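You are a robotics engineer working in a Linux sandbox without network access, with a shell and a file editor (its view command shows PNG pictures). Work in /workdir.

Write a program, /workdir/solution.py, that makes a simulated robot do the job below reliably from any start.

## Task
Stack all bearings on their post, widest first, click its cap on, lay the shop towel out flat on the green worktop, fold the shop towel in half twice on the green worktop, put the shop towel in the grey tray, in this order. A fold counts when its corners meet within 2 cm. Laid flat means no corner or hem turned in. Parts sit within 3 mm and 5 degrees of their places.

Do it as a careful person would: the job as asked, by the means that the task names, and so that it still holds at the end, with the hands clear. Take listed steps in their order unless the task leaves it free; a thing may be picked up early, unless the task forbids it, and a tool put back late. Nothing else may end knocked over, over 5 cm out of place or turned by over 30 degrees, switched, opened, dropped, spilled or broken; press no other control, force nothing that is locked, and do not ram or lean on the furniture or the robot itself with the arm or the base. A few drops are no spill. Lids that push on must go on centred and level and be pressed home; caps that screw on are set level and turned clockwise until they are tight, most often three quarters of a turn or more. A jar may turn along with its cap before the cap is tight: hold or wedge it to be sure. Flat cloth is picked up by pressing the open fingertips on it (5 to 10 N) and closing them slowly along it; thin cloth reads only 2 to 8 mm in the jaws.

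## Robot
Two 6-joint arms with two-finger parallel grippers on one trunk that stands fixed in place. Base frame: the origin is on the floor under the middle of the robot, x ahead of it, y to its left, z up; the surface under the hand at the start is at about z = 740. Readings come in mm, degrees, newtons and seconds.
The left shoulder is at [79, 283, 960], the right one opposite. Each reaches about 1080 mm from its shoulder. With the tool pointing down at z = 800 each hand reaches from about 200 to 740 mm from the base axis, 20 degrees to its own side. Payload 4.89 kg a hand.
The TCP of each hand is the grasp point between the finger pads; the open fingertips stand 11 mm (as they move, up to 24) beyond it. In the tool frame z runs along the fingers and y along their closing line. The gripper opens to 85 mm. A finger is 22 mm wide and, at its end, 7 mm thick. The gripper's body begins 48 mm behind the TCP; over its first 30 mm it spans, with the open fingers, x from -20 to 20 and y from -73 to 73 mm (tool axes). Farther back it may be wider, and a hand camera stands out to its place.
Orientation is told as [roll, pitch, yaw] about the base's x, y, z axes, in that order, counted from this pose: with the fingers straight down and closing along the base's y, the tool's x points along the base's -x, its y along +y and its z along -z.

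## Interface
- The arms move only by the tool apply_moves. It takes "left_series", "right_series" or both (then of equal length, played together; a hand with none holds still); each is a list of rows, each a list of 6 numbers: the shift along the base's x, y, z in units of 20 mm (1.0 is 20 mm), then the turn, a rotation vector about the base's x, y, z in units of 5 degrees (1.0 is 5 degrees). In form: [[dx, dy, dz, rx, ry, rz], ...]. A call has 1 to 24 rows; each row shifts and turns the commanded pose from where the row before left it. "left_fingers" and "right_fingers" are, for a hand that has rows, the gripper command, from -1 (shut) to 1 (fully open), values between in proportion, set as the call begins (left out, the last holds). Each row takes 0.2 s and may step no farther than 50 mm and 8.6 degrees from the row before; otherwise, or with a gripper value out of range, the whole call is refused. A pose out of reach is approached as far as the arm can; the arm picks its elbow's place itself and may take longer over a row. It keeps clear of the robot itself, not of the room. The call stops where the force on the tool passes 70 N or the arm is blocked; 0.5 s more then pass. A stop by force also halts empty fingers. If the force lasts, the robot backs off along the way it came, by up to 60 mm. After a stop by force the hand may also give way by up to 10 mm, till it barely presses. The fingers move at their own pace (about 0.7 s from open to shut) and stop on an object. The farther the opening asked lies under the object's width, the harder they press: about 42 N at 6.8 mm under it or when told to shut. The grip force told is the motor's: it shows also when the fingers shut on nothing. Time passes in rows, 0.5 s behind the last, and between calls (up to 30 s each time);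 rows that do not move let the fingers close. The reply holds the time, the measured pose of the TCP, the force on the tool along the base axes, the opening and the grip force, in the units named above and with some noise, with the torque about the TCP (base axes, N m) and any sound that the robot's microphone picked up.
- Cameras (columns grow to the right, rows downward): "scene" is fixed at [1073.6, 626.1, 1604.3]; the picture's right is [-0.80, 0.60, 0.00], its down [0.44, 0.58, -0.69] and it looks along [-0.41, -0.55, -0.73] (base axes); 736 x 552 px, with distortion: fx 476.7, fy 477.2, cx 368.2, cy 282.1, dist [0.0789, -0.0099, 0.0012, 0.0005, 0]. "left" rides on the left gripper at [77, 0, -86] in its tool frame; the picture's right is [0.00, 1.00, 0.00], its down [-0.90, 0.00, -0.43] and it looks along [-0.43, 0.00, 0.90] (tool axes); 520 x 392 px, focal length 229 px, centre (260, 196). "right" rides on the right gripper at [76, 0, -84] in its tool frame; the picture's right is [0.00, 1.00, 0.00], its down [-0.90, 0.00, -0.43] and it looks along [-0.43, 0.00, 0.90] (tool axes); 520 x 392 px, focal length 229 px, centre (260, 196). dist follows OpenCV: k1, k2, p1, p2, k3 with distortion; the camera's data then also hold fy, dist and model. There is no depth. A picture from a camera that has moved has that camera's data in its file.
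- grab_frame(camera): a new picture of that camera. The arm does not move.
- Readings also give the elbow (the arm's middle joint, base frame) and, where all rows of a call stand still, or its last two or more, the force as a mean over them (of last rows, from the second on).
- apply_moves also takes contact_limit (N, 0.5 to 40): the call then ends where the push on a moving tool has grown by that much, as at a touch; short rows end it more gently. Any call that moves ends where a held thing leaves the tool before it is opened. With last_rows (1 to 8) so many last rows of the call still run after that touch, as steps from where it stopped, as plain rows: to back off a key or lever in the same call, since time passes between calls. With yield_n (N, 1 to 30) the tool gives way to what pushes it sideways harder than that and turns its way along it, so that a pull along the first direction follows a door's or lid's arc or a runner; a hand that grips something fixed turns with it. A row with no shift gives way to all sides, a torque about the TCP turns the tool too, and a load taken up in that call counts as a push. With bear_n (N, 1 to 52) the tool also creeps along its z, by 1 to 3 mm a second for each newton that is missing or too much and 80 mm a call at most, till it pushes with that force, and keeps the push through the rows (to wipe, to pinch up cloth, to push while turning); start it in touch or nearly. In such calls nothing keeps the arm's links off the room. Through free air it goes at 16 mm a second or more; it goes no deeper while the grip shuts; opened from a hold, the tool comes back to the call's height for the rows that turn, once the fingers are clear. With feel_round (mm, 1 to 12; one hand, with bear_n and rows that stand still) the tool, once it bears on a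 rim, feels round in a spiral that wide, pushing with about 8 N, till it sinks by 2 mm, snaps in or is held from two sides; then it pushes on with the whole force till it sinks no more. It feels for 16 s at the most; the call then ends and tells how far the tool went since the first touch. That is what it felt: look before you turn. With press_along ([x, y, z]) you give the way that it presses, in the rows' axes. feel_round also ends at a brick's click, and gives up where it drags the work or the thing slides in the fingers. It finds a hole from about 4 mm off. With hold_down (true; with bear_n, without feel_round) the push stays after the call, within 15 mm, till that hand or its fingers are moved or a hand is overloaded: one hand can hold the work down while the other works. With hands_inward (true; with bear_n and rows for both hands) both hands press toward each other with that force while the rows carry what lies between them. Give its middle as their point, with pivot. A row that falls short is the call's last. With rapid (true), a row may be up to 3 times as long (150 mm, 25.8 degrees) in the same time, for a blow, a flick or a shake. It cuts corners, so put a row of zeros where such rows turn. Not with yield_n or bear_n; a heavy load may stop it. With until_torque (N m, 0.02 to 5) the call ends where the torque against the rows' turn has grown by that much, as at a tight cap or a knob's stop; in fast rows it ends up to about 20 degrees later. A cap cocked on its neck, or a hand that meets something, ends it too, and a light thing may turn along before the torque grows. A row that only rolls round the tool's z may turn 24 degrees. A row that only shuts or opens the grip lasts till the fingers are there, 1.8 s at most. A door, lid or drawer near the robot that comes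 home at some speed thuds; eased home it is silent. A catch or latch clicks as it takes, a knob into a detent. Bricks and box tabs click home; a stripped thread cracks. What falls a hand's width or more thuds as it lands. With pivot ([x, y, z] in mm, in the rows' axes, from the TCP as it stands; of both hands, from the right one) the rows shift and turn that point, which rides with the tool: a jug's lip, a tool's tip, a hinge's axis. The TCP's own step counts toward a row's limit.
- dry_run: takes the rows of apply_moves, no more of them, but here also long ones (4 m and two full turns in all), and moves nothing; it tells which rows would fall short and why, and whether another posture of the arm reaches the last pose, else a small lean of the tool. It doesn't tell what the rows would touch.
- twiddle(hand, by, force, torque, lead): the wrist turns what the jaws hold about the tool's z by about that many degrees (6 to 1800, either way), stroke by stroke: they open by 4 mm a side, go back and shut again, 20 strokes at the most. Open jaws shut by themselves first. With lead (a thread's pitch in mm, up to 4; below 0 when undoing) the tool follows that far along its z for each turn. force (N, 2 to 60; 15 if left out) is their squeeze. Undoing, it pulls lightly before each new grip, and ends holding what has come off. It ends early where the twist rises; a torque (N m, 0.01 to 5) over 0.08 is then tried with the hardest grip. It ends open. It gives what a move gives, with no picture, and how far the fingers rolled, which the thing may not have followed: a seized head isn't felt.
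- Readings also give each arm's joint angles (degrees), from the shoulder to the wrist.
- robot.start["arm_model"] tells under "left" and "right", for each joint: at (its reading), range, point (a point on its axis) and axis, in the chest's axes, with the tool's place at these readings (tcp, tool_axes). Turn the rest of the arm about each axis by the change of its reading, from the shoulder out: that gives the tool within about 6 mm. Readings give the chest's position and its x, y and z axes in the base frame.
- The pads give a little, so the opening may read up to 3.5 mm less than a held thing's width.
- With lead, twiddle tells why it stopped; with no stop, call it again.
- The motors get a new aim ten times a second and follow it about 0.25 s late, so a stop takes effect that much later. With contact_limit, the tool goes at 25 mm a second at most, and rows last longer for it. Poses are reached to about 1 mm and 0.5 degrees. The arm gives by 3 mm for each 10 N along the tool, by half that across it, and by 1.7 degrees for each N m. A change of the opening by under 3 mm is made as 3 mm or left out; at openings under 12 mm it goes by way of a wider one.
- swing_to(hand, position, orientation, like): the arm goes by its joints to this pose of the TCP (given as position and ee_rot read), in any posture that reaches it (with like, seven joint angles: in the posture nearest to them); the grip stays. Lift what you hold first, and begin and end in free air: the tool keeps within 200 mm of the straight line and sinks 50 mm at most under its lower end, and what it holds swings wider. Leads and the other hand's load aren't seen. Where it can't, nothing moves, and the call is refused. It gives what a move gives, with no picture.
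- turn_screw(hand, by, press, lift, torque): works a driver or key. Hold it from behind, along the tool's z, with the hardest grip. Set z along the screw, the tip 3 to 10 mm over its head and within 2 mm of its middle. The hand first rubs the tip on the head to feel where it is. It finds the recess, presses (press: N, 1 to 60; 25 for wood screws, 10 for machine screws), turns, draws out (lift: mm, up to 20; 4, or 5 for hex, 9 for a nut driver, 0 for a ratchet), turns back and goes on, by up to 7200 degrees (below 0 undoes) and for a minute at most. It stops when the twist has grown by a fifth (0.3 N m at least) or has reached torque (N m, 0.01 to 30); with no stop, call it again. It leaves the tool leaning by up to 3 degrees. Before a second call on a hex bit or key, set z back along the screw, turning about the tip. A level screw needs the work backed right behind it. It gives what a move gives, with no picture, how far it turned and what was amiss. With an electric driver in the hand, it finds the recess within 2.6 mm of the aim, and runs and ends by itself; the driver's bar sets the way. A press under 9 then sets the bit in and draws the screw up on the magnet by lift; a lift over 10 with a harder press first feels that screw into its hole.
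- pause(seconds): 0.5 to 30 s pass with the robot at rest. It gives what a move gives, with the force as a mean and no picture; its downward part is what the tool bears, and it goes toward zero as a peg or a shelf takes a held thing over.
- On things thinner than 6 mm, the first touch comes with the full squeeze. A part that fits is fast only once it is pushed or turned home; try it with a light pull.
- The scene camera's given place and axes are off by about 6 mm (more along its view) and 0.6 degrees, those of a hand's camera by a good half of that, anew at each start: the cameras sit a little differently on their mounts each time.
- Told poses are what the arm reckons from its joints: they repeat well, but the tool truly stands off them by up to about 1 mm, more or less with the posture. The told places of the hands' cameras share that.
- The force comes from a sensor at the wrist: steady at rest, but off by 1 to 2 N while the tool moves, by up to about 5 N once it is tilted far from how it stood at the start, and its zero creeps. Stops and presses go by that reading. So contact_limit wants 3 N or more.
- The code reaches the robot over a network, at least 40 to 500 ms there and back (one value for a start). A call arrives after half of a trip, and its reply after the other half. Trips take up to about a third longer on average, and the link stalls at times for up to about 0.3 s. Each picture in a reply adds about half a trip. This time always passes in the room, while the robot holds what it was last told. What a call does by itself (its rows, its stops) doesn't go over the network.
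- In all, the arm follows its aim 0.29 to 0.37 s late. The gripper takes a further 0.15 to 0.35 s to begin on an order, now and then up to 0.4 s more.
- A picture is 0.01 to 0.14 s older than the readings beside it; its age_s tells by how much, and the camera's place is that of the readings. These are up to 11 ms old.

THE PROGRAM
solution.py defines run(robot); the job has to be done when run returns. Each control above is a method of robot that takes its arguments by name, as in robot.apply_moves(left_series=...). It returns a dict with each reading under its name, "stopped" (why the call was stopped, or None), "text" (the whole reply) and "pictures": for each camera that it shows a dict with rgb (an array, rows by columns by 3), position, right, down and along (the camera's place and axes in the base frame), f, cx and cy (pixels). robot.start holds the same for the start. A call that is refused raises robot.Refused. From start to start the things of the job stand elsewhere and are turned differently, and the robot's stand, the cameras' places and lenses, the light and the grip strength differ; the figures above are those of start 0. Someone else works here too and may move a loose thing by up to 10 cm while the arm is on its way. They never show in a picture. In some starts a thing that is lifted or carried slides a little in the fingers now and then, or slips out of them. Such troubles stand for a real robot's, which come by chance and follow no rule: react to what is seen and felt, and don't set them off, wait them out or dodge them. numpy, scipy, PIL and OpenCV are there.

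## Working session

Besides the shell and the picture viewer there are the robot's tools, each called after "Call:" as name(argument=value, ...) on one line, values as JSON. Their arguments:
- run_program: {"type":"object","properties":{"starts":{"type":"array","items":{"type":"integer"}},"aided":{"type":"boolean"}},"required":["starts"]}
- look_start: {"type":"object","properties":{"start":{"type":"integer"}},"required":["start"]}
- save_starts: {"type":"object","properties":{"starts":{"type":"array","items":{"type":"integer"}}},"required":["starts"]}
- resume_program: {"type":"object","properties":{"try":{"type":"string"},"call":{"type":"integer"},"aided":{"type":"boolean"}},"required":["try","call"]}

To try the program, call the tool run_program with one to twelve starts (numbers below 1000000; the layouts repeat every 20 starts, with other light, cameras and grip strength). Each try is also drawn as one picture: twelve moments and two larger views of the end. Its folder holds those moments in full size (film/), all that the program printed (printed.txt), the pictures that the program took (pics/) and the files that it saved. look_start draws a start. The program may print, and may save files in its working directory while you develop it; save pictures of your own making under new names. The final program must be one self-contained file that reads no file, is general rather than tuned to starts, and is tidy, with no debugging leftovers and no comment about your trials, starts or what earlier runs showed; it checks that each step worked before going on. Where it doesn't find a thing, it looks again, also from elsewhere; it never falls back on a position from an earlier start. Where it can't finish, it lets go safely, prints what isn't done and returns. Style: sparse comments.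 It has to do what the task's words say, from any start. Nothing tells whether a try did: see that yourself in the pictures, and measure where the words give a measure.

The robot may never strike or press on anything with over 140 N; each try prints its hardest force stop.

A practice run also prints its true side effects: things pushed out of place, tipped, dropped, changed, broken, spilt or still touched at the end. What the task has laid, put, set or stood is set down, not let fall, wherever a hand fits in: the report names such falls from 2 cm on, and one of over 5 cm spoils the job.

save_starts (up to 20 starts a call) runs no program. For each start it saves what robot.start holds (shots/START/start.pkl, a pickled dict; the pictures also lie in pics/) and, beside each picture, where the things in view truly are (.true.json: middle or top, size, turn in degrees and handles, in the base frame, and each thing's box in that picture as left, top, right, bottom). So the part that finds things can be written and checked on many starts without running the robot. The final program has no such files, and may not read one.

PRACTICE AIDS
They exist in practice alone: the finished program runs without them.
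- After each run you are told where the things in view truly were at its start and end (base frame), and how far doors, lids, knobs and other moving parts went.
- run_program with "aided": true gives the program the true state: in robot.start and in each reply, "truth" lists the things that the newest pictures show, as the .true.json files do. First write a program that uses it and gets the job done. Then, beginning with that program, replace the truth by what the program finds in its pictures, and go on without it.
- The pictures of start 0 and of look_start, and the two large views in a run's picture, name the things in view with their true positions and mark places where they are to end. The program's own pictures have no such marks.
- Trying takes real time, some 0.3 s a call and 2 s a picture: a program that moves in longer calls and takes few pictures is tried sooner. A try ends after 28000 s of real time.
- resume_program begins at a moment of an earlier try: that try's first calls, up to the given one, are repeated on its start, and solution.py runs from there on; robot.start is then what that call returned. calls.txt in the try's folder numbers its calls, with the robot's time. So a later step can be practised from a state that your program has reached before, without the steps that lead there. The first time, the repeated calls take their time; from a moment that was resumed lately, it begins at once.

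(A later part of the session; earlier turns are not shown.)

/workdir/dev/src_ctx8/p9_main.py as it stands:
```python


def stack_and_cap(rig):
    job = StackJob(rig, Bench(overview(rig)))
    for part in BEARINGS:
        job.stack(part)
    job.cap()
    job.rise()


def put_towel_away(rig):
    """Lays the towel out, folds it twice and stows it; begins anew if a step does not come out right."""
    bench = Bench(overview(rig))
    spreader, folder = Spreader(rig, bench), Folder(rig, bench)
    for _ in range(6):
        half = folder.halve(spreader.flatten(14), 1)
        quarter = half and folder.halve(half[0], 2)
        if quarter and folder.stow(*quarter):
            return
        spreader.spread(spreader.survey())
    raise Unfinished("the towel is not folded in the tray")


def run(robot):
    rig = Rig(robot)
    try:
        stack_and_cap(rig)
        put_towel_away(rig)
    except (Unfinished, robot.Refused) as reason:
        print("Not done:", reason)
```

```bash
cd /workdir; cat src/p8* src/p9*; cat dev/dbg.py dev/m50.py dev/build.sh
```

```text
PLEAT = 56.0
HANG = 218.0


def has_size(cloth, length, width):
    """Whether the towel lies as a clean rectangle of about this size."""
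    sides = np.sort(cloth.box.sides)
    return abs(sides[1] - length) < 30 and abs(sides[0] - width) < 30 and cloth.fill > 0.86


class Folder(ClothHands):
    """Folds the towel by taking up the line of the fold and laying the hanging halves down; then puts it in the tray."""

    @staticmethod
    def middles(cloth, layers):
        """The middles of two opposite sides, the long ones if there are such; the left one first."""
        corners = [corner.tip for corner in cloth.frame]
        if layers > 1 and cloth.box.sides[1] > cloth.box.sides[0]:
            corners = corners[1:] + corners[:1]
        return sorted([(corners[1] + corners[2]) / 2, (corners[0] + corners[3]) / 2], key=lambda middle: -middle[1])

    @staticmethod
    def pleats(left, right, layers):
        inset = 15 if layers == 1 else 22
        return {"left": hold_at(left, unit(right - left), inset, PLEAT, layers),
                "right": hold_at(right, unit(left - right), inset, PLEAT, layers)}

    @staticmethod
    def either_end(middle, lift, span, angle):
        return {hand: pose(middle + SIDE[hand] * span / 2 * direction(angle), TOUCH + lift, angle - 90 - 90 * SIDE[hand])
                for hand in HANDS}

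    def landing(self, way, width):
        """Where a fold of this width is to lie, with room to lay it down in a direction."""
        swept = np.array([(105 if ahead > 0 else -190) * way + side * width / 2 * perp(way) for ahead, side in SQUARE])
        return self.bench.place_for(max(585, self.bench.front + 25 - swept[:, 0].min()), swept)

    def folding(self, holds, place, angle, way):
        """Stages of a fold: the pinch, up, round to an angle, and down in a direction so that it ends at a place."""
        chord = holds["left"].xy - holds["right"].xy
        start, first, span = holds["right"].xy + chord / 2, heading(chord), norm(chord)
        above = place - 205 * way
        stages = ([(start, 0.0, first)], [(start, 14 + t * (HANG - 14), first) for t in eased(12)],
                  [(start + t * (above - start), HANG, first + t * (angle - first)) for t in np.r_[eased(16), 1, 1]],
                  [(above + run * way, np.interp(run, (0, 25, 145, 268), (HANG, 186, 135, 16)), angle) for run in 275 * eased(24)])
        stages = [[self.either_end(middle, lift, span, turn) for middle, lift, turn in stage] for stage in stages]
        return [{hand: [poses[hand] for poses in stage] for hand in HANDS} for stage in stages]

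    def fold(self, cloth, layers):
        """One fold; gives where it then lies and which way it faces, or None if the towel was not taken up."""
        rig, holds = self.rig, self.pleats(*self.middles(cloth, layers), layers)
        for angle, side in ((165, -1), (150, -1), (135, -1)) if layers == 1 else ((150, 1), (135, 1), (110, 1)):
            way = direction(angle + 90 * side)
            place = self.landing(way, TOWEL / layers + 10)
            stages = self.folding(holds, place, angle, way)
            poses = {hand: stages[0][hand][0] for hand in HANDS}
            if all(self.bench.gap(p, PLEAT) > -3 for p in poses.values()) and rig.reaches(
                    {hand: [shifted(poses[hand], dz=HOVER), *(stage[hand][-1] for stage in stages)] for hand in HANDS}):
                break
        else:
            return None
        dbg("fold", layers, angle, holds["left"].xy, holds["right"].xy, place)
        if not self.hover(poses, WIDE_OPEN):
            return None
        views, z = [rig.look(hand) for hand in HANDS], TOP + 0.6 + LAYER * layers
        dbg_views("hover", views, mount=rig.mount, holds=holds, z=z)
        near = Cloth(Plan(views, cloth.centre - 300, cloth.centre + 300, z))
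        middles = [middle_of_side(view, hold.point, hold.inward, z) for view, hold in zip(views, holds.values())]
        if not near.found or norm(near.centre - cloth.centre) > 18 or any(middle is None for middle in middles):
            return None
        holds = self.pleats(*middles, layers)
        pinch, *stages = self.folding(holds, place, angle, way)
        held = self.pinch(holds, {hand: pinch[hand][0] for hand in HANDS}, 3)
        dbg("   held", held, *[rig.opening(h) for h in HANDS])
        for stage in stages if held else ():
            rig.follow(stage)
            dbg_corners(rig, "stage")
        self.let_go(HANDS, 30)
        return (place, way) if held else None

    def halve(self, cloth, layers):
        """Folds once; gives the towel as it then lies and the way its fold faces, or None if it did not come out right."""
        for _ in range(3):
            done = self.fold(cloth, layers)
            if done:
                cloth = self.survey(2 * layers, done[0])
                dbg_gaps("fold%d" % layers)
                return (cloth, done[1]) if has_size(cloth, TOWEL / layers, TOWEL / 2) else None
            cloth = self.survey(layers, cloth.centre)
            if not (is_flat(cloth) if layers == 1 else has_size(cloth, TOWEL, TOWEL / 2)):
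                break
        return None

    def way_in(self, middle):
        """The direction in which to enter the tray from a place, and where to line up for it."""
        tray = self.bench.tray
        square = TOWEL / 4 * SQUARE @ tray.axes
        ways = [(way, tray.centre - 280 * way) for way in (*tray.axes, *-tray.axes)]
        return max(ways, key=lambda w: min(self.bench.clearance(w[1] + square).min(), 0) - 0.5 * norm(w[1] - middle))

    def drawing(self, start, outward):
        """Legs of the hand's way from a pinch at the towel's fold: swing round, line up, over the rim, and down."""
        tray, first = self.bench.tray, heading(outward)
        middle = start[:2] - 70 * outward
        way, line_up = self.way_in(middle)
        if outside(tray, start) < 0:
            way = max((*tray.axes, *-tray.axes), key=lambda w: w @ outward)
        last = first + wrap(heading(way) - first)

        def at(centre, angle, lift):
            return pose(centre + 70 * direction(angle), TOUCH + lift, start[5] + angle - first)

        entry = [at(tray.centre - 100 * way, last, 66), at(tray.centre - 8 * way, last, 22)]
        if outside(tray, start) < 0:
            return [at(middle, first, 55), at(tray.centre - 40 * way, last, 55), entry[1]]
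        bearing = last + wrap(heading(line_up - middle + 60 * way) - last)
        swung = bearing + np.clip(last - bearing, -20, 20)
        swing = [at(middle + 0.25 * t * (line_up - middle), first + t * (swung - first), 14 + 16 * min(1, 3 * t)) for t in eased(20)]
        return [swing, at(line_up, last, 60), *entry]

    def draw_in(self, cloth, outward):
        """Takes the folded towel by the middle of its last fold and draws it into the tray; gives that fold's new direction."""
        rig, bench = self.rig, self.bench
        outward = max((*cloth.box.axes, *-cloth.box.axes), key=lambda way: way @ outward)
        edge = cloth.box.centre + outward * np.percentile((cloth.edge - cloth.box.centre) @ outward, 88)
        holds = {"right": hold_at(edge, -outward, layers=4)}
        legs = self.drawing(pose(holds["right"].xy, 0), outward)
        poses = self.arrange(holds, {"right": legs[-1][5]},
                             lambda p: {"right": [np.atleast_2d(leg)[-1] for leg in self.drawing(p["right"], outward)]})
        dbg("draw", edge, outward, poses and poses["right"], legs[-1])
        watch = pose((bench.tray.centre[0], bench.tray.centre[1] + 560), 1120, -90, -25)
        if not poses or not self.go({"left": watch, "right": shifted(poses["right"], dz=HOVER)}, {"right": 44}):
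            return outward
        if self.pinch(holds, poses):
            legs, yaw = self.drawing(rig.pose("right"), outward), rig.pose("right")[5]
            for _ in range(8):
                if not legs or not self.has_cloth("right"):
                    break
                leg = legs.pop(0)
                rig.follow({"right": leg}) if np.ndim(leg) == 2 else self.glide({"right": leg}, 10)
                views = [rig.look(hand) for hand in HANDS]
                dbg_views("draw", views, mount=rig.mount)
                dbg_gaps("leg")
                if bench.find_tray(views):
                    legs = self.drawing(rig.pose("right"), turned(outward, rig.pose("right")[5] - yaw))
            outward = turned(outward, rig.pose("right")[5] - yaw)
        self.let_go(["right"], 30)
        return outward

    def stow(self, cloth, outward):
        """Puts the folded towel in the tray; True if it then lies there, still folded."""
        rig, bench = self.rig, self.bench
        for _ in range(4):
            self.go({"right": pose(bench.tray.centre + (40, 0), 1060, pitch=15)}, {"right": 85})
            bench.find_tray([rig.look("right")])
            outward = self.draw_in(cloth, outward)
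            place = rig.pose("right")[:2] - 70 * outward
            self.go({"right": pose(place + (40, 0), TOUCH + HOVER, pitch=15)}, {"right": 85})
            cloth = self.survey(4, place, [rig.look("right")])
            dbg_gaps("tray")
            if not has_size(cloth, TOWEL / 2, TOWEL / 2):
                return False
            dbg("   in tray", outside(bench.tray, cloth.edge).max())
            if outside(bench.tray, cloth.edge).max() < 0:
                return True
        return False


def stack_and_cap(rig):
    job = StackJob(rig, find_bench(rig))
    for part in BEARINGS:
        job.stack(part)
    job.cap()
    job.rise()


def put_towel_away(rig):
    """Lays the towel out, folds it twice and stows it; begins anew if a step does not come out right."""
    bench = find_bench(rig)
    spreader, folder = Spreader(rig, bench), Folder(rig, bench)
    for _ in range(6):
        half = folder.halve(spreader.flatten(14), 1)
        quarter = half and folder.halve(half[0], 2)
        if quarter and folder.stow(*quarter):
            return
        spreader.spread(spreader.survey())
    raise Unfinished("the towel is not folded in the tray")


def run(robot):
    rig = Rig(robot)
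    try:
        stack_and_cap(rig)
        put_towel_away(rig)
    except (Unfinished, robot.Refused) as reason:
        print("Not done:", reason)
import builtins, pickle, time
import numpy as _np
_np.set_printoptions(precision=1, suppress=True, linewidth=220)
TRUTH = {}
def dbg(*a):
    with open("log.txt", "a") as f: builtins.print(*[round(float(x), 2) if isinstance(x, (float, _np.floating)) else x for x in a], file=f)
def dbg_if(c, *a):
    if c: dbg(*a)
def dbg_truth(r):
    t = r.get('truth') or []
    if isinstance(t, dict): t = t['things']
    for x in t: TRUTH[x['name']] = x
def dbg_towel(tag=''):
    t = TRUTH.get('shop towel')
    if t: dbg('   TRUE', tag, [[int(v) for v in c] for c in t['own_corners']], t['lies_open'], t['top_z'])
def dbg_move(rig, rows, fingers, options):
    s = rig.state
    dbg('      mv', s['clock'], len(next(iter(rows.values()))), {k[0]: round(float(v)) for k, v in (fingers or {}).items()} or '', {k: v for k, v in options.items() if k != 'rapid'} or '',
        *[f"|{h[0]} {rig.pose(h)} F{rig.force(h)} o{s[h+'_opening']}/{s[h+'_finger_force']:.0f}" for h in rows], (s['stopped'] or '')[:110], *[f'{k}={v}' for k, v in s.items() if 'sound' in k or 'heard' in k])
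_COUNT = {}
def dbg_save(tag, obj):
    _COUNT[tag] = _COUNT.get(tag, -1) + 1
    with open(f'{tag}_{_COUNT[tag]:02d}.pkl', 'wb') as f: pickle.dump((obj, dict(TRUTH)), f)
def dbg_views(tag, views, **extra):
    dbg_save(tag, dict(views=[(v.picture, v.tool, v.opening) for v in views], **extra))
def dbg_image(tag, rgb):
    import cv2
    _COUNT['i' + tag] = _COUNT.get('i' + tag, -1) + 1
    cv2.imwrite(f"{tag}_{_COUNT['i'+tag]:02d}.jpg", _np.clip(rgb, 0, 255).astype('uint8')[..., ::-1])
def draw_cloth(c, marks=(), truth=None):
    import cv2
    v = _np.clip(c.plan.rgb, 0, 255).astype('uint8').copy()
    P = lambda p: tuple(int(round(x)) for x in c.plan.cell(p[:2])[::-1])
    if c.found:
        cv2.polylines(v, [_np.array([P(p) for p in c.edge])], True, (255, 255, 255), 1)
        for k in c.corners:
            cv2.putText(v, f'{k.quality:.2f}/{k.kind}', P(k.tip + (-6, -30)), 0, 0.7, (255, 255, 0) if k.quality > 0.45 else (0, 0, 0), 2)
        cv2.putText(v, f'{c.cover:.2f} {c.box.sides[0]:.0f}x{c.box.sides[1]:.0f}', (5, v.shape[0] - 10), 0, 0.8, (255, 255, 0), 2)
    t = truth or TRUTH.get('shop towel')
    if t:
        for i, p in enumerate(t['own_corners']): cv2.circle(v, P(p), 7, (0, 255, 255) if i % 2 else (255, 0, 255), 2)
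    for p in marks: cv2.circle(v, P(p), 6, (0, 0, 255), -1)
    return v
def dbg_cloth(c, marks=()):
    dbg_image('cloth', draw_cloth(c, marks))
def dbg_peek(rig, tag):
    if 'truth' in rig.robot.start:
        dbg_truth(rig.robot.grab_frame(camera='scene')); dbg_towel(tag)
def dbg_corners(rig, tag):
    if 'truth' in rig.robot.start:
        for cam in ('right', 'left', 'scene'):
            r = rig.robot.grab_frame(camera=cam); dbg_truth(r)
            t = r.get('truth') or []
            if any(x['name'] == 'shop towel' for x in (t['things'] if isinstance(t, dict) else t)): break
        dbg_towel(tag)
        return _np.array(TRUTH['shop towel']['own_corners'])[:, :2]
def dbg_gaps(tag):
    t = TRUTH.get('shop towel')
    if t:
        C = _np.array(t["own_corners"])
        dbg('GAPS', tag, _np.sort([_np.linalg.norm(C[i] - C[j]) for i in range(4) for j in range(i)]).round(), t['lies_open'])
def dbg_fit(tag, f, *a):
    t = TRUTH.get(f.part.name if f.part.name != 'cap' else 'keeper cap')
    c = (f.top + f.foot) / 2
    dbg('   FIT', tag, f.part.name[:5], 'n%02d' % _COUNT.get('look', -1), c, 'tilt', round(slant(f.normal)), 'score', getattr(f, 'score', 0.0), *(('err', c - t['centre'], 'ttilt', t.get('tilt')) if t else ()), *a)
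def run(robot):
    import traceback
    dbg(time.time()); dbg_truth(robot.start)
    rig = Rig(robot)
    try:
        job = StackJob(rig, find_bench(rig))
        for part in BEARINGS: job.stack(part)
        job.cap(); job.rise()
        dbg('STACKED', rig.state['clock'], time.time())
    except Exception as e:
        dbg('UNFINISHED', traceback.format_exc())
    try:
        bench = find_bench(rig)
        spreader, folder = Spreader(rig, bench), Folder(rig, bench)
        cloth = spreader.flatten(7); dbg('FLAT', rig.state['clock'], time.time())
        r = folder.halve(cloth, 1); dbg('HALF', bool(r))
        r = r and folder.halve(r[0], 2); dbg('QUARTER', bool(r))
        r = r and folder.stow(*r); dbg('STOWED', r)
    except Exception as e:
        dbg('UNFINISHED', traceback.format_exc())
    dbg('END', rig.state['clock'], time.time())
#!/bin/bash
# usage: build.sh main.py  (debug build)
cd /workdir; cat dev/dbg.py src/p[0-8]*.py ${1:-src/p9_main.py} > solution.py; python3 -c "import ast;ast.parse(open('solution.py').read())"; date
```

```bash
cd /workdir; cat dev/old4_p8.py; grep -n "def slide" -A32 dev/old4_p6.py; grep -n "def corner_seen" -A22 dev/old4_p5.py; grep -n "def pinch" -A28 dev/old4_p6.py
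```

```text
# The height of a fold's way, and how far it has come, as shares of its length.
ARC = ((0, 0.1, 0.3, 0.4, 0.55, 1), (0, 0.09, 0.26, 0.28, 0.22, 0))
# How far a corner comes to lie beyond the fingertips, along the fold's way and across it; by layers and hand.
FLAP = {(1, "left"): (27, 16), (1, "right"): (29, 20), (2, "left"): (29, 20), (2, "right"): (29, 20)}
SLACK = 0.0


def has_size(cloth, length, width):
    """Whether the towel lies as a clean rectangle of about this size."""
    sides = np.sort(cloth.box.sides)
    return abs(sides[1] - length) < 30 and abs(sides[0] - width) < 30 and cloth.fill > 0.86


class Folder(ClothHands):
    """Folds the towel toward the robot, turns it, folds it again and draws it into the tray."""

    @staticmethod
    def arc(start, end, shares, hand):
        """Poses on the way of a fold: up and over, then low and flat, so that the top layer comes down taut."""
        a, b = tips(start), tips(end)
        way = []
        for s in shares:
            point = a + s * (b - a) + (0, -SIDE[hand] * 5 * min(1.0, 8 * s, 8 - 8 * s), norm(b - a) * np.interp(s, *ARC))
            way.append(by_tips(point, point[2], np.interp(s, (0.05, 0.8), (start[5], end[5])),
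                               roll=np.interp(s, (0.5, 0.97), (start[3], end[3]))))
        return way

    def fold(self, cloth, layers, deeper=0.0):
        """Carries the far corners onto the near ones; gives where those were last seen, or None if no fold was begun."""
        rig, z = self.rig, TOP + layers * LAYER
        movers = {"left": cloth.frame[2], "right": cloth.frame[3]}
        targets = {"left": cloth.frame[1], "right": cloth.frame[0]}
        holds = {hand: hold_at(c.tip + min(c.blunt, 8) / 2 * c.inward, c.inward, 18 + deeper, 44 + 2 * deeper, layers)
                 for hand, c in movers.items()}
        turns = {hand: wrap(heading(-targets[hand].inward) - heading(movers[hand].inward)) for hand in HANDS}

        def way(hand, start, tilt, shares):
            yaw, target = start[5] + turns[hand], targets[hand]
            point = target.tip + np.add(FLAP[layers, hand], deeper) @ target.hems
            return self.arc(start, by_tips(point, z + 20, yaw, roll=tilt * (direction(yaw + 90) @ target.inward)), shares, hand)

        def options(hand):
            stances = sorted(self.stances(hand, holds[hand], turns[hand]), key=lambda p: -SIDE[hand] * axes(p)[1, 0])
            for tilt, p in itertools.product((20, 10, 0), stances):
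                landing = way(hand, p, tilt, np.linspace(0.6, 1, 9))
                if min(self.bench.gap(q, 14) for q in (*landing, backed(landing[-1], 35))) > 3:
                    yield p, tilt

        choices = (dict(zip(HANDS, choice)) for choice in itertools.product(*map(options, HANDS)))
        choice = next((c for c in choices if rig.reaches(
            {hand: [shifted(p, dz=HOVER), p, *way(hand, p, tilt, (0.35, 0.8, 1.0))] for hand, (p, tilt) in c.items()})), None)
        dbg("fold", layers, deeper, choice and [(round(p[5]), tilt) for p, tilt in choice.values()])
        if not choice or not self.hover({hand: choice[hand][0] for hand in HANDS}, {hand: holds[hand].width for hand in HANDS}):
            return None
        views = {hand: rig.look(hand) for hand in HANDS}
        dbg_views("hover", views.values(), mount=rig.mount)
        seen = {hand: corner_seen(views[hand], movers[hand], z) for hand in HANDS}
        dbg_corners(rig, "before")
        dbg("   movers", *[(movers[h].tip, seen[h] and seen[h].tip, round(movers[h].blunt)) for h in HANDS])
        if not all(seen.values()):
            return None
        poses = {hand: shifted(choice[hand][0], *(seen[hand].tip - movers[hand].tip)) for hand in HANDS}
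        self.pinch(holds, poses, 1, SLACK)
        dbg_corners(rig, "pinched")
        dbg("   tips", *[tips(rig.pose(h)) for h in HANDS], *[rig.opening(h) for h in HANDS], rig.force("left"))
        if not all(self.has_cloth(hand, layers) for hand in HANDS):
            self.let_go(HANDS, 50)
            return None
        starts = {hand: rig.pose(hand) for hand in HANDS}
        for shares in (0.8 * eased(18), 0.8 + 0.16 * eased(4), (0.98, 1.0)):
            rig.follow({hand: way(hand, starts[hand], choice[hand][1], shares) for hand in HANDS})
            views = {hand: rig.look(hand) for hand in HANDS}
            dbg_views("mid", views.values(), mount=rig.mount)
            dbg_corners(rig, "mid")
            seen = {hand: corner_seen(views[hand], targets[hand], z) for hand in HANDS}
            dbg("   targets", *[(seen[h] and seen[h].tip, tips(rig.pose(h)), rig.opening(h)) for h in HANDS], rig.force("left"))
            if shares[-1] < 1:
                targets.update({hand: corner for hand, corner in seen.items() if corner})
        rig.grip(dict.fromkeys(HANDS, 14))
        away = {hand: backed(rig.pose(hand), 35) for hand in HANDS}
        rig.move(away, step=12)
        rig.move({hand: pose(p, TOUCH + HOVER, p[5]) for hand, p in away.items()})
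        return targets

    def halve(self, cloth, layers, place):
        """Folds the towel; gives it and how far apart its corners lie at worst, or None if it is spoilt."""
        rig, width = self.rig, TOWEL / layers
        lever = np.array([0.0, 140.0] if layers == 1 else [-90.0, 55.0])
        for attempt in range(4):
            angle = 90 * (cloth.box.sides[1] > cloth.box.sides[0] + 90) - heading(cloth.box.axes[0])
            if abs(angle) > 10 or attempt and norm(cloth.box.centre - place) + 2 * abs(angle) > 14:
                self.slide(cloth, place, angle, lever, layers)
                cloth = self.survey(layers, place)
                dbg_gaps("slid")
            if has_size(cloth, TOWEL, width):
                cloth = self.smooth_corners(cloth, layers, (2, 3), place)
            if not has_size(cloth, TOWEL, width):
                return None
            targets = abs(cloth.box.sides[0] - TOWEL) < 30 and self.fold(cloth, layers, 2.0 * attempt)
            if targets:
                rig.grip(WIDE_OPEN)
                cloth = self.survey(2 * layers, place, [rig.look(hand) for hand in HANDS])
                dbg_gaps(f"fold{layers}")
                if not has_size(cloth, width, TOWEL / 2):
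                    return None
                ends = {"left": cloth.frame[1], "right": cloth.frame[0]}
                dbg("   ends", *[(targets[h].tip, c.tip, cloth.top_corner(c), round(c.blunt)) for h, c in ends.items()])
                return cloth, max(scatter([targets[hand].tip, c.tip, cloth.top_corner(c)]) for hand, c in ends.items())
            cloth = self.survey(layers, place)
        return None

    def way_in(self, middle):
        """The direction in which to enter the tray from a place, and where to line up for it."""
        tray = self.bench.tray
        square = 100 * np.array([(1, 1), (1, -1), (-1, -1), (-1, 1)]) @ tray.axes
        ways = [(way, tray.centre - 280 * way) for way in (*tray.axes, *-tray.axes)]
        return max(ways, key=lambda w: min(self.bench.clearance(w[1] + square).min(), 0) - 0.5 * norm(w[1] - middle))

    def drawing(self, start, outward):
        """Legs of the hand's way from a pinch at the towel's fold: swing round, line up, over the rim, and down."""
        tray, first = self.bench.tray, heading(outward)
        middle = start[:2] - 70 * outward
        way, line_up = self.way_in(middle)
        if outside(tray, start) < 0:
            way = max((*tray.axes, *-tray.axes), key=lambda w: w @ outward)
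        last = first + wrap(heading(way) - first)

        def at(centre, angle, lift):
            return pose(centre + 70 * direction(angle), TOUCH + lift, start[5] + angle - first)

        entry = [at(tray.centre - 100 * way, last, 66), at(tray.centre - 8 * way, last, 22)]
        if outside(tray, start) < 0:
            return [at(middle, first, 55), at(tray.centre - 40 * way, last, 55), entry[1]]
        bearing = last + wrap(heading(line_up - middle + 60 * way) - last)
        swung = bearing + np.clip(last - bearing, -20, 20)
        swing = [at(middle + 0.25 * t * (line_up - middle), first + t * (swung - first), 14 + 16 * min(1, 3 * t)) for t in eased(20)]
        return [swing, at(line_up, last, 60), *entry]

    def draw_in(self, cloth, outward):
        """Takes the folded towel by the middle of its last fold and draws it into the tray; gives that fold's new direction."""
        rig, bench = self.rig, self.bench
        outward = max((*cloth.box.axes, *-cloth.box.axes), key=lambda way: way @ outward)
        edge = cloth.box.centre + outward * np.percentile((cloth.edge - cloth.box.centre) @ outward, 88)
        holds = {"right": hold_at(edge, -outward, layers=4)}
        legs = self.drawing(pose(holds["right"].xy, 0), outward)
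        poses = self.arrange(holds, {"right": legs[-1][5]},
                             lambda p: {"right": [np.atleast_2d(leg)[-1] for leg in self.drawing(p["right"], outward)]})
        dbg("draw", edge, outward, poses and poses["right"], legs[-1])
        watch = pose((bench.tray.centre[0], bench.tray.centre[1] + 560), 1120, -90, -25)
        if not poses or not self.go({"left": watch, "right": shifted(poses["right"], dz=HOVER)}, {"right": 44}):
            return outward
        if self.pinch(holds, poses):
            dbg_corners(rig, "pinched")
            dbg_gaps("pinched")
            legs, yaw = self.drawing(rig.pose("right"), outward), rig.pose("right")[5]
            for _ in range(8):
                if not legs or not self.has_cloth("right"):
                    break
                leg = legs.pop(0)
                rig.follow({"right": leg}) if np.ndim(leg) == 2 else self.glide({"right": leg}, 10)
                views = [rig.look(hand) for hand in HANDS]
                dbg_views("draw", views, mount=rig.mount)
                dbg_corners(rig, "leg")
                dbg_gaps("leg")
                if bench.find_tray(views):
                    legs = self.drawing(rig.pose("right"), turned(outward, rig.pose("right")[5] - yaw))
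            outward = turned(outward, rig.pose("right")[5] - yaw)
        self.let_go(["right"], 30)
        return outward

    def stow(self, cloth):
        """Puts the folded towel in the tray; gives how far apart its corners then lie, or None if it is spoilt."""
        rig, bench, outward = self.rig, self.bench, cloth.box.axes[0]
        for _ in range(4):
            self.go({"right": pose(bench.tray.centre + (40, 0), 1060, pitch=15)}, {"right": 85})
            bench.find_tray([rig.look("right")])
            outward = self.draw_in(cloth, outward)
            place = rig.pose("right")[:2] - 70 * outward
            self.go({"right": pose(place + (40, 0), TOUCH + HOVER, pitch=15)}, {"right": 85})
            cloth = self.survey(4, place, [rig.look("right")])
            dbg_gaps("tray")
            if not has_size(cloth, TOWEL / 2, TOWEL / 2):
                return None
            dbg("   in tray", outside(bench.tray, cloth.edge).max())
            if outside(bench.tray, cloth.edge).max() < 0:
                corner = min(cloth.frame, key=lambda c: c.tip @ (outward + perp(outward)))
                dbg("   end", corner.tip, cloth.top_corner(corner), corner.blunt)
                return scatter([corner.tip, cloth.top_corner(corner)])
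        return None
140:    def slide(self, cloth, goal, angle, lever, layers):
141-        """Presses the towel with both hands and slides it to the goal, turning it where there is room."""
142-        rig, start = self.rig, cloth.box.centre
143-        low = TOP + tip_reach(30) + layers * LAYER - 1.5
144-        outline = (cloth.edge[::15] - start).T
145-
146-        def stages(via):
147-            legs = ((start, 0), (via, 0), (via, angle), (goal, angle))
148-            return [(start, 0.0)] + [(a + t * (b - a), u + t * (v - u)) for (a, u), (b, v) in zip(legs, legs[1:])
149-                                     for t in eased(2 + int(norm(b - a) / 22 + abs(v - u) / 7))]
150-
151-        def bother(via):
152-            room = [self.bench.clearance(middle + np.outer(outline[0], direction(a)) + np.outer(outline[1], direction(a + 90))).min()
153-                    for middle, a in stages(via)]
154-            return np.maximum(0, 14 - np.array(room)).sum() + 0.05 * (norm(via - start) + norm(goal - via))
155-
156-        vias = [goal] + [start + shift for shift in itertools.product(range(0, 221, 30), range(-60, 121, 15))]
157-        for via in sorted(vias, key=bother)[:12] + [goal]:
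158-            ways = {hand: [pose(middle + SIDE[hand] * turned(lever, a - angle), low, heading(lever) + a - angle - 90 - 90 * SIDE[hand])
159-                           for middle, a in stages(via)] for hand in HANDS}
160-            if rig.reaches({hand: [shifted(way[0], dz=HOVER), *way[::3], way[-1]] for hand, way in ways.items()}):
161-                dbg("slide", start, via, goal, angle, bother(via))
162-                if not self.hover({hand: way[0] for hand, way in ways.items()}, dict.fromkeys(HANDS, 30)):
163-                    return False
164-                if rig.move({hand: [shifted(way[0], dz=dz) for dz in (40, 10, 0)] for hand, way in ways.items()}, step=24):
165-                    rig.follow(ways)
166-                rig.move({hand: [shifted(rig.pose(hand), dz=dz) for dz in (20, HOVER)] for hand in HANDS})
167-                return True
168-        return False
140:def corner_seen(view, corner, z):
141-    """A corner of the towel as a near view shows it, or None if there is none close to where it is expected."""
142-    view.free[1:-1, 1:-1] = 255
143-    plan = Plan([view], corner.tip - 90, corner.tip + 90, z)
144-    local = (plan.place(np.argwhere(cloth_mask(plan))) - corner.tip) @ np.linalg.inv(corner.hems)
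145-    if len(local) < 400:
146-        return None
147-    apex, shift = local[local.sum(1).argmin()], np.zeros(2)
148-    for k in (0, 1):
149-        rows = np.round((local[:, 1 - k] - apex[1 - k]) / 2)
150-        shift[k] = np.percentile([local[rows == row, k].min(initial=99) for row in range(3, 15)], 30) - 0.3
151-    if norm(shift) > 45 or norm(shift - apex) > 20 + corner.blunt:
152-        return None
153-    return Item(**{**vars(corner), "tip": corner.tip + shift @ corner.hems})
78:    def pinch(self, holds, poses, attempts=2, slack=0.0):
79-        """From above, presses the fingertips on the cloth and shuts them; True if every hand has cloth."""
80-        rig, todo = self.rig, dict(poses)
81-        for attempt in range(attempts):
82-            widths = {hand: holds[hand].width + 8 * attempt for hand in todo}
83-            near = {h: shifted(p, dz=4 + LAYER * holds[h].layers + tip_reach(widths[h]) - tip_reach(0)) for h, p in todo.items()}
84-            rig.move({hand: shifted(p, dz=22) for hand, p in near.items()}, widths, step=32)
85-            rig.move(near, step=8, contact_limit=14)
86-            rig.stay(todo, 6, bear_n=8)
87-            if any(rig.pose(hand)[2] > p[2] + 22 for hand, p in todo.items()):
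88-                return False
89-            if slack:
90-                todo = {hand: shifted(p, dy=-SIDE[hand] * slack) for hand, p in todo.items()}
91-                rig.play({hand: [[0, -SIDE[hand] * slack / 60, 0, 0, 0, 0]] * 3 for hand in todo}, bear_n=8)
92-            rig.stay(todo, 3, dict.fromkeys(todo, 0), bear_n=8)
93-            rig.move({hand: shifted(p, dz=14) for hand, p in todo.items()}, dict.fromkeys(todo, 0), step=8)
94-            todo = {h: shifted(p, *(3 * holds[h].inward)) for h, p in todo.items() if not self.has_cloth(h)}
95-            if not todo:
96-                return True
97-        return False
98-
99-    def has_cloth(self, hand, layers=1):
100-        return self.rig.opening(hand) > (0.95 if layers == 1 else 2.5)
101-
102-    def let_go(self, hands, opening=32):
103-        self.rig.grip(dict.fromkeys(hands, opening))
104-        self.rise(hands)
105-
106-    def smooth(self, corner, middle, layers, height):
```

```bash
cd /workdir; grep -n "class Bench" -A95 src/p3_parts.py | head -170; grep -n "DOWN\b" src/*.py | head; grep -h "'bear_n': 8" runs/028_start*/log.txt | grep "'[lr]': 0" | cut -c1-260 | sed -E 's/\[[^]]*\]//g' | head -50
```

```text
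213:class Bench:
214-    """Where the worktop and the fixed things on it are, from an overview."""
215-
216-    def __init__(self, views):
217-        area = (120, -1000), (1150, 700), TOP, 2.0
218-        self.plan = plan = Plan(views, *area)
219-        bare = largest(morph(np.any([greens(Plan([view], *area).rgb) for view in views], 0), cv2.MORPH_OPEN, 5))
220-        if bare.sum() < 4e4:
221-            raise Unfinished("the green worktop is not in sight")
222-        cells = np.argwhere(bare)
223-        rows, columns = bare[bare.sum(1) > 100], bare[:, bare.sum(0) > 100]
224-        near = plan.place((np.percentile(columns.argmax(0), 25), np.percentile(rows.argmax(1), 25)))
225-        far = plan.place((cells[:, 0].max(), rows.shape[1] - np.percentile(rows[:, ::-1].argmax(1), 25)))
226-        self.front = near[0]
227-        self.worktop = Item(centre=(near + far) / 2, axes=np.eye(2), sides=far - near)
228-        self.places = plan.place(np.moveaxis(np.indices(bare.shape), 0, -1))
229-        covered = ~bare & morph(plan.seen, cv2.MORPH_ERODE, 7) & (outside(self.worktop, self.places) < -6)
230-        red, yellow, _ = chroma(plan.rgb, 2)
231-        warmth = red + yellow - np.median((red + yellow)[bare])
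232-        towel = morph((red > 0.1) & (yellow < 0.5 * red), cv2.MORPH_OPEN, 3)
233-        towel = morph(largest(morph(towel, cv2.MORPH_CLOSE, 11)), cv2.MORPH_DILATE, 25)
234-        self.board = fit_box(views, BOARD, self.guesses(covered & ~towel & (warmth > 0.085) & (yellow > 0.05)))
235-        self.tray = fit_box(views, TRAY, self.guesses(covered & (abs(warmth - 0.03) < 0.05)))
236-        other = covered & ~towel & (outside(self.board, self.places) > 45) & (outside(self.tray, self.places) > 15)
237-        self.room = 2.0 * ndimage.distance_transform_edt(~morph(other, cv2.MORPH_OPEN, 9))
238-        self.post = None
239-        self.find_post(views)
240-
241-    def guesses(self, mask):
242-        mask = ndimage.binary_fill_holes(largest(morph(mask, cv2.MORPH_OPEN, 5)))
243-        if mask.sum() < 4000:
244-            raise Unfinished("the board or the tray is not in sight")
245-        steps = range(-120, 121, 20)
246-        return np.r_[rectangle(self.places[mask]).centre, 0] + list(itertools.product(steps, steps, range(0, 180, 9)))
247-
248-    def floor(self, xy):
249-        return DECK if outside(self.board, xy) < 0 else TOP + TRAY.floor * (outside(self.tray, xy) < 0)
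250-
251-    def find_tray(self, views):
252-        """Notes the tray's new place and gives True, if the views show that it was moved."""
253-        known = np.r_[self.tray.centre, self.tray.yaw]
254-        steps = range(-112, 113, 16)
255-        near, far = (fit_box(views, TRAY, known + np.array(list(offsets)))
256-                     for offsets in ([(0, 0, 0)], itertools.product(steps, steps, range(-42, 43, 7))))
257-        found = far if far.score > near.score + 0.03 else near
258-        moved = found.score > 0.12 and (norm(found.centre - known[:2]) > 12 or abs(found.yaw - known[2]) > 5)
259-        dbg("   tray", known, near.centre, near.score * 100, far.centre, far.score * 100, moved)
260-        if moved:
261-            self.tray = found
262-        return moved
263-
264-    def find_post(self, views):
265-        """Notes the middle of the top of the post's foot, if the views show it."""
266-        guess = blue_disc(Plan(views, self.board.centre - 270, self.board.centre + 270, DECK + POST.foot, 1.5))
267-        post, clarity = fit_post(views, np.r_[guess, self.floor(guess) + POST.foot], 3.0)
268-        dbg("   post", post, clarity)
269-        if clarity > 0.12:
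270-            self.post = post
271-        elif self.post is None:
272-            raise Unfinished("the post is not in sight")
273-        return clarity > 0.12
274-
275-    def gap(self, p, opening, loose=(), post=True):
276-        """How far a hand at this pose keeps off the things on the worktop; loose ones are (place, radius, top)."""
277-        pads = [(x, way * (opening / 2 + 3.5), tip_reach(opening) - back, 4)
278-                for way in (1, -1) for x in (-7, 0, 7) for back in (4, 16, 30)]
279-        shape = np.vstack([pads, HAND_BALLS[1:]])
280-        middles = p[:3] + shape[:, :3] @ axes(p).T
281-        xy = middles[:, :2]
282-        if post:
283-            loose = [*loose, *((self.post, radius, self.post[2] + top) for radius, top in POST.outline)]
284-        things = [(outside(self.board, xy), DECK), (abs(outside(self.tray, xy) + 3) - 3, RIM),
285-                  (self.plan.values(self.room, xy) + 0.5, TOP + 60),
286-                  *((np.linalg.norm(xy - place[:2], axis=1) - radius, top) for place, radius, top in loose)]
287-        return min((np.hypot(np.maximum(aside, 0), np.maximum(middles[:, 2] - top, 0)) - shape[:, 3]).min()
288-                   for aside, top in things)
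289-
290-    def clear(self, p, opening):
291-        return self.gap(p, opening) > 0.5
292-
293-    def clearance(self, xy):
294-        """How far places on the worktop lie from the things on it and from its edge."""
295-        return np.min([outside(self.board, xy), outside(self.tray, xy), -outside(self.worktop, xy),
296-                       self.plan.values(self.room, xy)], 0)
297-
298-    def place_for(self, x, outline):
299-        """A place for an outline between board and tray, as far toward the robot's middle as a margin allows."""
300-        edges = np.vstack([np.linspace(a, b, 20) for a, b in zip(outline, np.roll(outline, 1, 0))])
301-        places = [np.array([x, y]) for y in np.arange(self.tray.centre[1] + 170, self.board.centre[1] - 140)]
302-        return max(places, key=lambda place: min(self.clearance(place + edges).min(), 40) - 0.02 * abs(place[1]))
303-
304-
305-def find_bench(rig):
306-    """Looks the worktop over, from other places if need be."""
307-    for shift in (0, 50):
308-        try:
src/p0_head.py:15:FINGERS_DOWN = np.diag([-1.0, 1.0, -1.0])
src/p0_head.py:57:    return Rotation.from_euler("xyz", p[3:], degrees=True).as_matrix() @ FINGERS_DOWN
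src/p0_head.py:62:    angles = Rotation.from_matrix(tool @ FINGERS_DOWN).as_euler("xyz", degrees=True)
src/p4_stack.py:3:DOWN = [0.0, 0.0, -1.0]
src/p4_stack.py:40:        self.rig.stay(["left"], 6, bear_n=force, press_along=DOWN, **options)
src/p6_towel.py:126:                    rig.stay([hand], 3, bear_n=3, press_along=DOWN)
      mv 519.8 3 {'r': 0} {'bear_n': 8} |r  F o1.9/38 
      mv 553.2 3 {'l': 0, 'r': 0} {'bear_n': 8} |l  F o7.9/35 |r  F o2.4/37 
      mv 594.3 3 {'l': 0, 'r': 0} {'bear_n': 8} |l  F o2.9/14 |r  F o3.1/38 
      mv 634.3 3 {'l': 0, 'r': 0} {'bear_n': 8} |l  F o1.6/38 |r  F o2.4/38 
      mv 675.8 3 {'l': 0, 'r': 0} {'bear_n': 8} |l  F o2.4/17 |r  F o1.6/38 
      mv 768.9 3 {'l': 0, 'r': 0} {'bear_n': 8} |l  F o1.6/38 |r  F o1.9/38 
      mv 885.9 3 {'l': 0, 'r': 0} {'bear_n': 8} |l  F o2.4/31 |r  F o1.6/38 
      mv 573.5 3 {'l': 0, 'r': 0} {'bear_n': 8} |l  F o2.4/20 |r  F o4.0/21 
      mv 614.4 3 {'l': 0, 'r': 0} {'bear_n': 8} |l  F o2.4/19 |r  F o2.0/20 
      mv 700.2 3 {'l': 0, 'r': 0} {'bear_n': 8} |l  F o9.2/20 |r  F o6.0/4 
      mv 745.0 3 {'l': 0, 'r': 0} {'bear_n': 8} |l  F o2.8/8 |r  F o4.4/6 
      mv 401.1 3 {'l': 0, 'r': 0} {'bear_n': 8} |l  F o2.5/21 |r  F o8.0/16 
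      mv 440.7 3 {'l': 0, 'r': 0} {'bear_n': 8} |l  F o0.0/17 |r  F o2.8/8 
      mv 453.1 3 {'l': 0} {'bear_n': 8} |l  F o3.5/6 
      mv 541.1 3 {'l': 0, 'r': 0} {'bear_n': 8} |l  F o6.5/5 |r  F o10.8/19 
      mv 578.5 3 {'l': 0, 'r': 0} {'bear_n': 8} |l  F o6.8/9 |r  F o6.0/9 
      mv 615.8 3 {'r': 0} {'bear_n': 8} |r  F o11.5/20 
      mv 424.7 3 {'l': 0, 'r': 0} {'bear_n': 8} |l  F o2.6/35 |r  F o3.2/14 
      mv 466.9 3 {'l': 0, 'r': 0} {'bear_n': 8} |l  F o3.5/34 |r  F o1.6/34 
      mv 511.8 3 {'l': 0, 'r': 0} {'bear_n': 8} |l  F o3.2/5 |r  F o1.9/35 
      mv 558.5 3 {'l': 0, 'r': 0} {'bear_n': 8} |l  F o2.9/10 |r  F o1.6/35 
      mv 652.1 3 {'l': 0, 'r': 0} {'bear_n': 8} |l  F o2.9/6 |r  F o2.9/8 
      mv 692.5 3 {'l': 0, 'r': 0} {'bear_n': 8} |l  F o4.8/6 |r  F o6.7/17 
      mv 729.2 3 {'r': 0} {'bear_n': 8} |r  F o12.2/34 
      mv 547.0 3 {'l': 0, 'r': 0} {'bear_n': 8} |l  F o3.7/30 |r  F o3.7/30 
      mv 588.9 3 {'l': 0, 'r': 0} {'bear_n': 8} |l  F o10.3/28 |r  F o2.1/30 
      mv 670.8 3 {'l': 0, 'r': 0} {'bear_n': 8} |l  F o2.8/8 |r  F o3.2/4 
      mv 710.7 3 {'l': 0, 'r': 0} {'bear_n': 8} |l  F o3.9/30 |r  F o11.5/29 
      mv 406.7 3 {'l': 0, 'r': 0} {'bear_n': 8} |l  F o2.3/38 |r  F o3.6/6 
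      mv 448.5 3 {'l': 0, 'r': 0} {'bear_n': 8} |l  F o1.7/37 |r  F o3.1/13 
      mv 485.3 3 {'l': 0, 'r': 0} {'bear_n': 8} |l  F o2.1/35 |r  F o3.1/38 
      mv 523.9 3 {'l': 0, 'r': 0} {'bear_n': 8} |l  F o2.1/27 |r  F o3.1/5 
      mv 606.0 3 {'l': 0, 'r': 0} {'bear_n': 8} |l  F o1.7/38 |r  F o2.3/38 
      mv 650.4 3 {'l': 0, 'r': 0} {'bear_n': 8} |l  F o3.1/6 |r  F o2.3/38 
      mv 692.7 3 {'l': 0, 'r': 0} {'bear_n': 8} |l  F o2.3/38 |r  F o2.3/38 
      mv 786.8 3 {'l': 0, 'r': 0} {'bear_n': 8} |l  F o2.5/27 |r  F o2.2/26 
      mv 825.4 3 {'l': 0, 'r': 0} {'bear_n': 8} |l  F o1.4/27 |r  F o8.6/26 
      mv 869.2 3 {'l': 0, 'r': 0} {'bear_n': 8} |l  F o2.2/27 |r  F o2.9/6 
      mv 906.7 3 {'l': 0, 'r': 0} {'bear_n': 8} |l  F o1.4/26 |r  F o2.9/27 
      mv 947.0 3 {'l': 0, 'r': 0} {'bear_n': 8} |l  F o2.2/27 |r  F o2.5/27 
      mv 1062.8 3 {'l': 0, 'r': 0} {'bear_n': 8} |l  F o1.4/27 |r  F o2.9/27 
      mv 1158.6 3 {'l': 0, 'r': 0} {'bear_n': 8} |l  F o8.3/4 |r  F o2.5/27 
      mv 1167.7 3 {'l': 0} {'bear_n': 8} |l  F o2.2/27 
      mv 765.5 3 {'l': 0, 'r': 0} {'bear_n': 8} |l  F o2.2/21 |r  F o4.4/6 
      mv 810.4 3 {'l': 0, 'r': 0} {'bear_n': 8} |l  F o2.2/20 |r  F o1.9/22 
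      mv 907.3 3 {'l': 0, 'r': 0} {'bear_n': 8} |l  F o2.2/21 |r  F o5.9/3 
      mv 956.9 3 {'l': 0, 'r': 0} {'bear_n': 8} |l  F o11.1/19 |r  F o3.0/7 
      mv 467.5 3 {'l': 0, 'r': 0} {'bear_n': 8} |l  F o1.9/30 |r  F o2.6/29 
      mv 507.1 3 {'l': 0, 'r': 0} {'bear_n': 8} |l  F o2.9/28 |r  F o1.9/29 
      mv 551.6 3 {'l': 0, 'r': 0} {'bear_n': 8} |l  F o1.9/29 |r  F o2.6/8 
```

```bash
cd /workdir; W=200 dev/lg.sh "fold|movers|tips|targets|TRUE|GAPS|slide|ends" runs/021_start8 | tail -60; cat dev/lg.sh; cat dev/smoke.py; cat dev/fake.py | head -120
```

```text
== runs/021_start8
 TRUE survey [[575, -146, 741], [493, -213, 742], [653, -260, 742], [745, -53, 741]] 0.27 799.0
 TRUE survey [[438, -12, 741], [476, -384, 741], [826, -303, 757], [818, 14, 741]] 0.91 766.0
 TRUE survey [[819, 36, 750], [809, -328, 758], [434, -355, 753], [433, 27, 752]] 0.99 758.0
 TRUE survey [[819, 36, 750], [823, -341, 758], [434, -355, 753], [433, 27, 752]] 0.99 758.0
fold 1 0.0 [(137, 20), (47, 20)]
 TRUE before [[819, 36, 750], [823, -341, 758], [434, -355, 753], [433, 27, 752]] 0.99 758.0
 movers ([817.5, 44.1], [821.4, 39.3], 3) ([ 829.1, -352 ], [ 829, -349], 3)
 TRUE pinched [[806, 16, 771], [814, -327, 769], [449, -353, 754], [445, 26, 752]] 0.98 771.0
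 tips [807 14.3 749.6] [ 814.7 -325.8 749 ] 2.1 1.6 [ 0.3 -0.6 -0.7]
 TRUE mid [[524, 20, 815], [534, -336, 812], [449, -353, 754], [445, 26, 752]] 0.56 815.0
 targets ([437.6, 34.3], [525.3, 15.2, 793.9], 2.1) ([ 442.1, -356.3], [ 535.1, -331.7, 793.4], 1.6) [ 1.4 -1.3 0.8]
 TRUE mid [[475, 23, 788], [480, -340, 786], [449, -353, 755], [439, 26, 752]] 0.51 788.0
 targets ([433.3, 33.6], [478 , 15.7, 767.6], 2.1) ([ 444.8, -355.6], [ 483.6, -334.1, 768.1], 1.6) [ 1.3 -1.1 0.4]
 TRUE mid [[457, 25, 782], [470, -342, 779], [449, -353, 754], [438, 26, 752]] 0.5 782.0
 targets ([431.9, 32.9], [461.1, 17.9, 761.7], 2.1) ([ 444.5, -356.6], [ 473.3, -335.8, 760.9], 1.6) [ 1.3 -1.2 0.8]
 TRUE survey [[438, 37, 750], [452, -350, 746], [448, -357, 746], [438, 26, 752]] 0.51 755.0
GAPS fold1 [ 8 11 376 383 387 394] 0.51
 ends ([433.3, 33.6], [429.1, 37.9], [434.1, 40 ], 11) ([ 444.8, -355.6], [ 446.9, -359.5], [ 448.9, -358.5], 2)
slide [ 535.9 -156.7] [ 595.9 -171.7] [ 625 -101] 88.17 6.91
 TRUE survey [[427, -194, 749], [812, -201, 745], [819, -206, 746], [437, -197, 751]] 0.5 754.0
GAPS slid [ 9 11 375 382 385 392] 0.5
fold 2 0.0 [(-45, 20), (43, 20)]
 TRUE before [[427, -194, 749], [812, -201, 745], [819, -206, 746], [437, -197, 751]] 0.5 754.0
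 movers ([827.7, -8 ], [828.3, -5.7], 2) ([ 821.9, -204.3], [ 819.7, -206 ], 0)
 TRUE pinched [[438, -189, 748], [806, -183, 763], [811, -180, 765], [447, -192, 751]] 0.5 765.0
 tips [813.9 -30.2 748.8] [ 806.6 -181.7 750.3] 2.9 3.1 [-0.3 -3.7 0.4]
 TRUE mid [[435, -188, 747], [525, -180, 806], [520, -174, 809], [445, -193, 750]] 0.28 812.0
 targets ([440.7, 1.3], [527.9, -30.5, 795.5], 2.9) ([ 427.7, -198 ], [ 526.6, -177.2, 794.7], 3.1) [ 1.8 -6.3 0.3]
 TRUE mid [[434, -188, 747], [469, -178, 781], [463, -173, 784], [445, -193, 750]] 0.26 789.0
 targets ([443.4, 1.6], [483.1, -23.1, 769.3], 3.1) ([ 429.4, -198 ], [ 470.9, -174.5, 769.6], 3.1) [ 0.8 -13.4 0.2]
 TRUE mid [[434, -188, 747], [456, -180, 773], [451, -175, 777], [445, -193, 750]] 0.25 779.0
 targets ([444.1, 0.9], [472 , -19.9, 762.6], 3.1) ([ 434, -198], [ 458.3, -176.3, 762.9], 3.1) [ -0.1 -15.9 1.3]
 TRUE survey [[434, -188, 744], [436, -178, 755], [435, -184, 765], [442, -196, 744]] 0.25 768.0
GAPS fold2 [11 12 15 21 22 25] 0.25
 ends ([443.4, 1.6], [439.9, 3.6], [437.6, 0.6], 11) ([ 429.4, -198 ], [ 420.9, -196.6], [ 417.7, -199.5], 14)
 TRUE pinched [[439, -188, 743], [443, -178, 754], [449, -192, 755], [446, -196, 743]] 0.24 776.0
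GAPS pinched [11 13 15 15 16 21] 0.24
 TRUE leg [[429, -144, 744], [441, -142, 754], [432, -155, 755], [428, -155, 744]] 0.23 799.0
GAPS leg [11 12 16 16 16 21] 0.23
 TRUE leg [[553, -238, 744], [567, -248, 754], [553, -256, 754], [546, -247, 746]] 0.21 824.0
GAPS leg [12 14 16 20 21 22] 0.21
 TRUE leg [[553, -357, 744], [564, -370, 759], [541, -372, 763], [547, -360, 747]] 0.22 835.0
GAPS leg [ 7 21 23 23 23 27] 0.22
 TRUE leg [[519, -427, 751], [529, -443, 761], [502, -447, 756], [515, -426, 751]] 0.24 791.0
GAPS leg [ 4 21 24 25 27 28] 0.24
 TRUE survey [[519, -427, 751], [529, -443, 761], [502, -447, 756], [515, -426, 751]] 0.26 769.0
GAPS tray [ 4 21 24 25 27 28] 0.26
#!/bin/bash
# usage: lg.sh PATTERN dirs...
p=$1; shift
for d in "$@"; do echo "== $d"; grep -E "$p" $d/log.txt | sed 's/array(//g; s/np.float64(//g; s/\])/]/g; s/  */ /g; s/\. / /g; s/\.\]/]/g; s/\.,/,/g' | cut -c1-${W:-200}; done
import pickle,sys,glob,numpy as np
sys.path.insert(0,'/workdir/dev')
from fake import Fake
R='/workdir/runs/027_start16/'
g={}; exec(open('/workdir/solution.py').read(),g)
L=lambda f: pickle.load(open(R+f+'.pkl','rb'))[0]['views']
class F(Fake):
    k=0
    def grab_frame(s,camera):
        i=int(camera=='right'); import inspect
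        if camera=='scene': return {'truth':s.start['truth']}
        p=np.array(s.s[camera+'_position'])
        names=[f.function for f in inspect.stack()]
        if 'overview' in names: v=min(L('overview_00')[i::2],key=lambda v:np.linalg.norm(v[1][:3]-p))
        elif 'survey' in names:
            first=abs(p[2]-1090)<1
            n=4 if 'stow' in names else (2+(s.k>1) if 'halve' in names else 1)
            v=L('survey_%02d'%n)[-1-first]
        elif 'fold' in names:
            v=L('hover_%02d'%min(s.k,1))[i]; s.k+=i
        else: v=L('draw_00')[i]
        return {'pictures':{camera:v[0]},'truth':s.start['truth']}
g['StackJob'].stack=lambda *a: None; g['StackJob'].cap=lambda *a: None
g['has_size']=lambda *a: True
g['run'](F(16,[R+'survey_00.pkl']))
import pickle,sys,os,numpy as np,itertools
from scipy.spatial.transform import Rotation as Ro
os.makedirs('/tmp/fake',exist_ok=True); os.chdir('/tmp/fake'); open('log.txt','w')
class Fake:
    class Refused(Exception): pass
    def __init__(s,start,files):
        s.start=pickle.load(open(f'/workdir/shots/{start}/start.pkl','rb')); s.s={k:v for k,v in s.start.items() if k!='pictures'}
        s.sv=[pickle.load(open(f,'rb')) for f in files]; s.k=0; s.n=0; s.start['truth']=list(s.sv[0][1].values())
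    def check(s,kw):
        n={len(kw[h+'_series']) for h in('left','right') if h+'_series' in kw}; assert len(n)==1 and 1<=n.pop()<=24,kw
    def dry_run(s,**kw): s.check(kw); return {'text':'ok'}
    def apply_moves(s,**kw):
        s.check(kw); s.s=dict(s.s); s.s['stopped']=None; s.s['text']=''
        for h in('left','right'):
            if h+'_fingers' in kw: assert h+'_series' in kw; s.s[h+'_opening']=max(2,(kw[h+'_fingers']+1)*42.5)
            for r in kw.get(h+'_series',[]):
                r=np.array(r); m=3 if kw.get('rapid') else 1
                assert np.linalg.norm(r[:3])*20<=50*m and np.linalg.norm(r[3:])*5<=8.6*m,r
                s.s[h+'_position']=list(np.array(s.s[h+'_position'])+r[:3]*20)
                s.s[h+'_ee_rot']=list((Ro.from_rotvec(r[3:]*5,degrees=True)*Ro.from_euler('xyz',s.s[h+'_ee_rot'],degrees=True)).as_euler('xyz',degrees=True))
                p=s.s[h+'_position']; sg=1 if h=='left' else -1; a=np.array(p[:2])-(60,420*sg)
                s.s[h+'_joint angles']=[-sg*(np.degrees(np.arctan2(a[1],a[0]))+sg*np.degrees(np.arcsin(min(.9,127/np.linalg.norm(a)))))]+[0]*6
        s.s['clock']+=1; return s.s
    def grab_frame(s,camera):
        p=s.s['right_position']
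        if camera=='right' and abs(p[2]-1090)<1: s.k=min(s.k+1,len(s.sv)); i=0
        else: i=1
        d,T=s.sv[max(s.k-1,0)]
        return {'pictures':{camera:d['views'][i][0]},'truth':list(T.values())}
if __name__=='__main__':
    g={}; exec(open('/workdir/solution.py').read(),g)
    g['run'](Fake(int(sys.argv[1]),['/workdir/'+f for f in sys.argv[2:]]))
```

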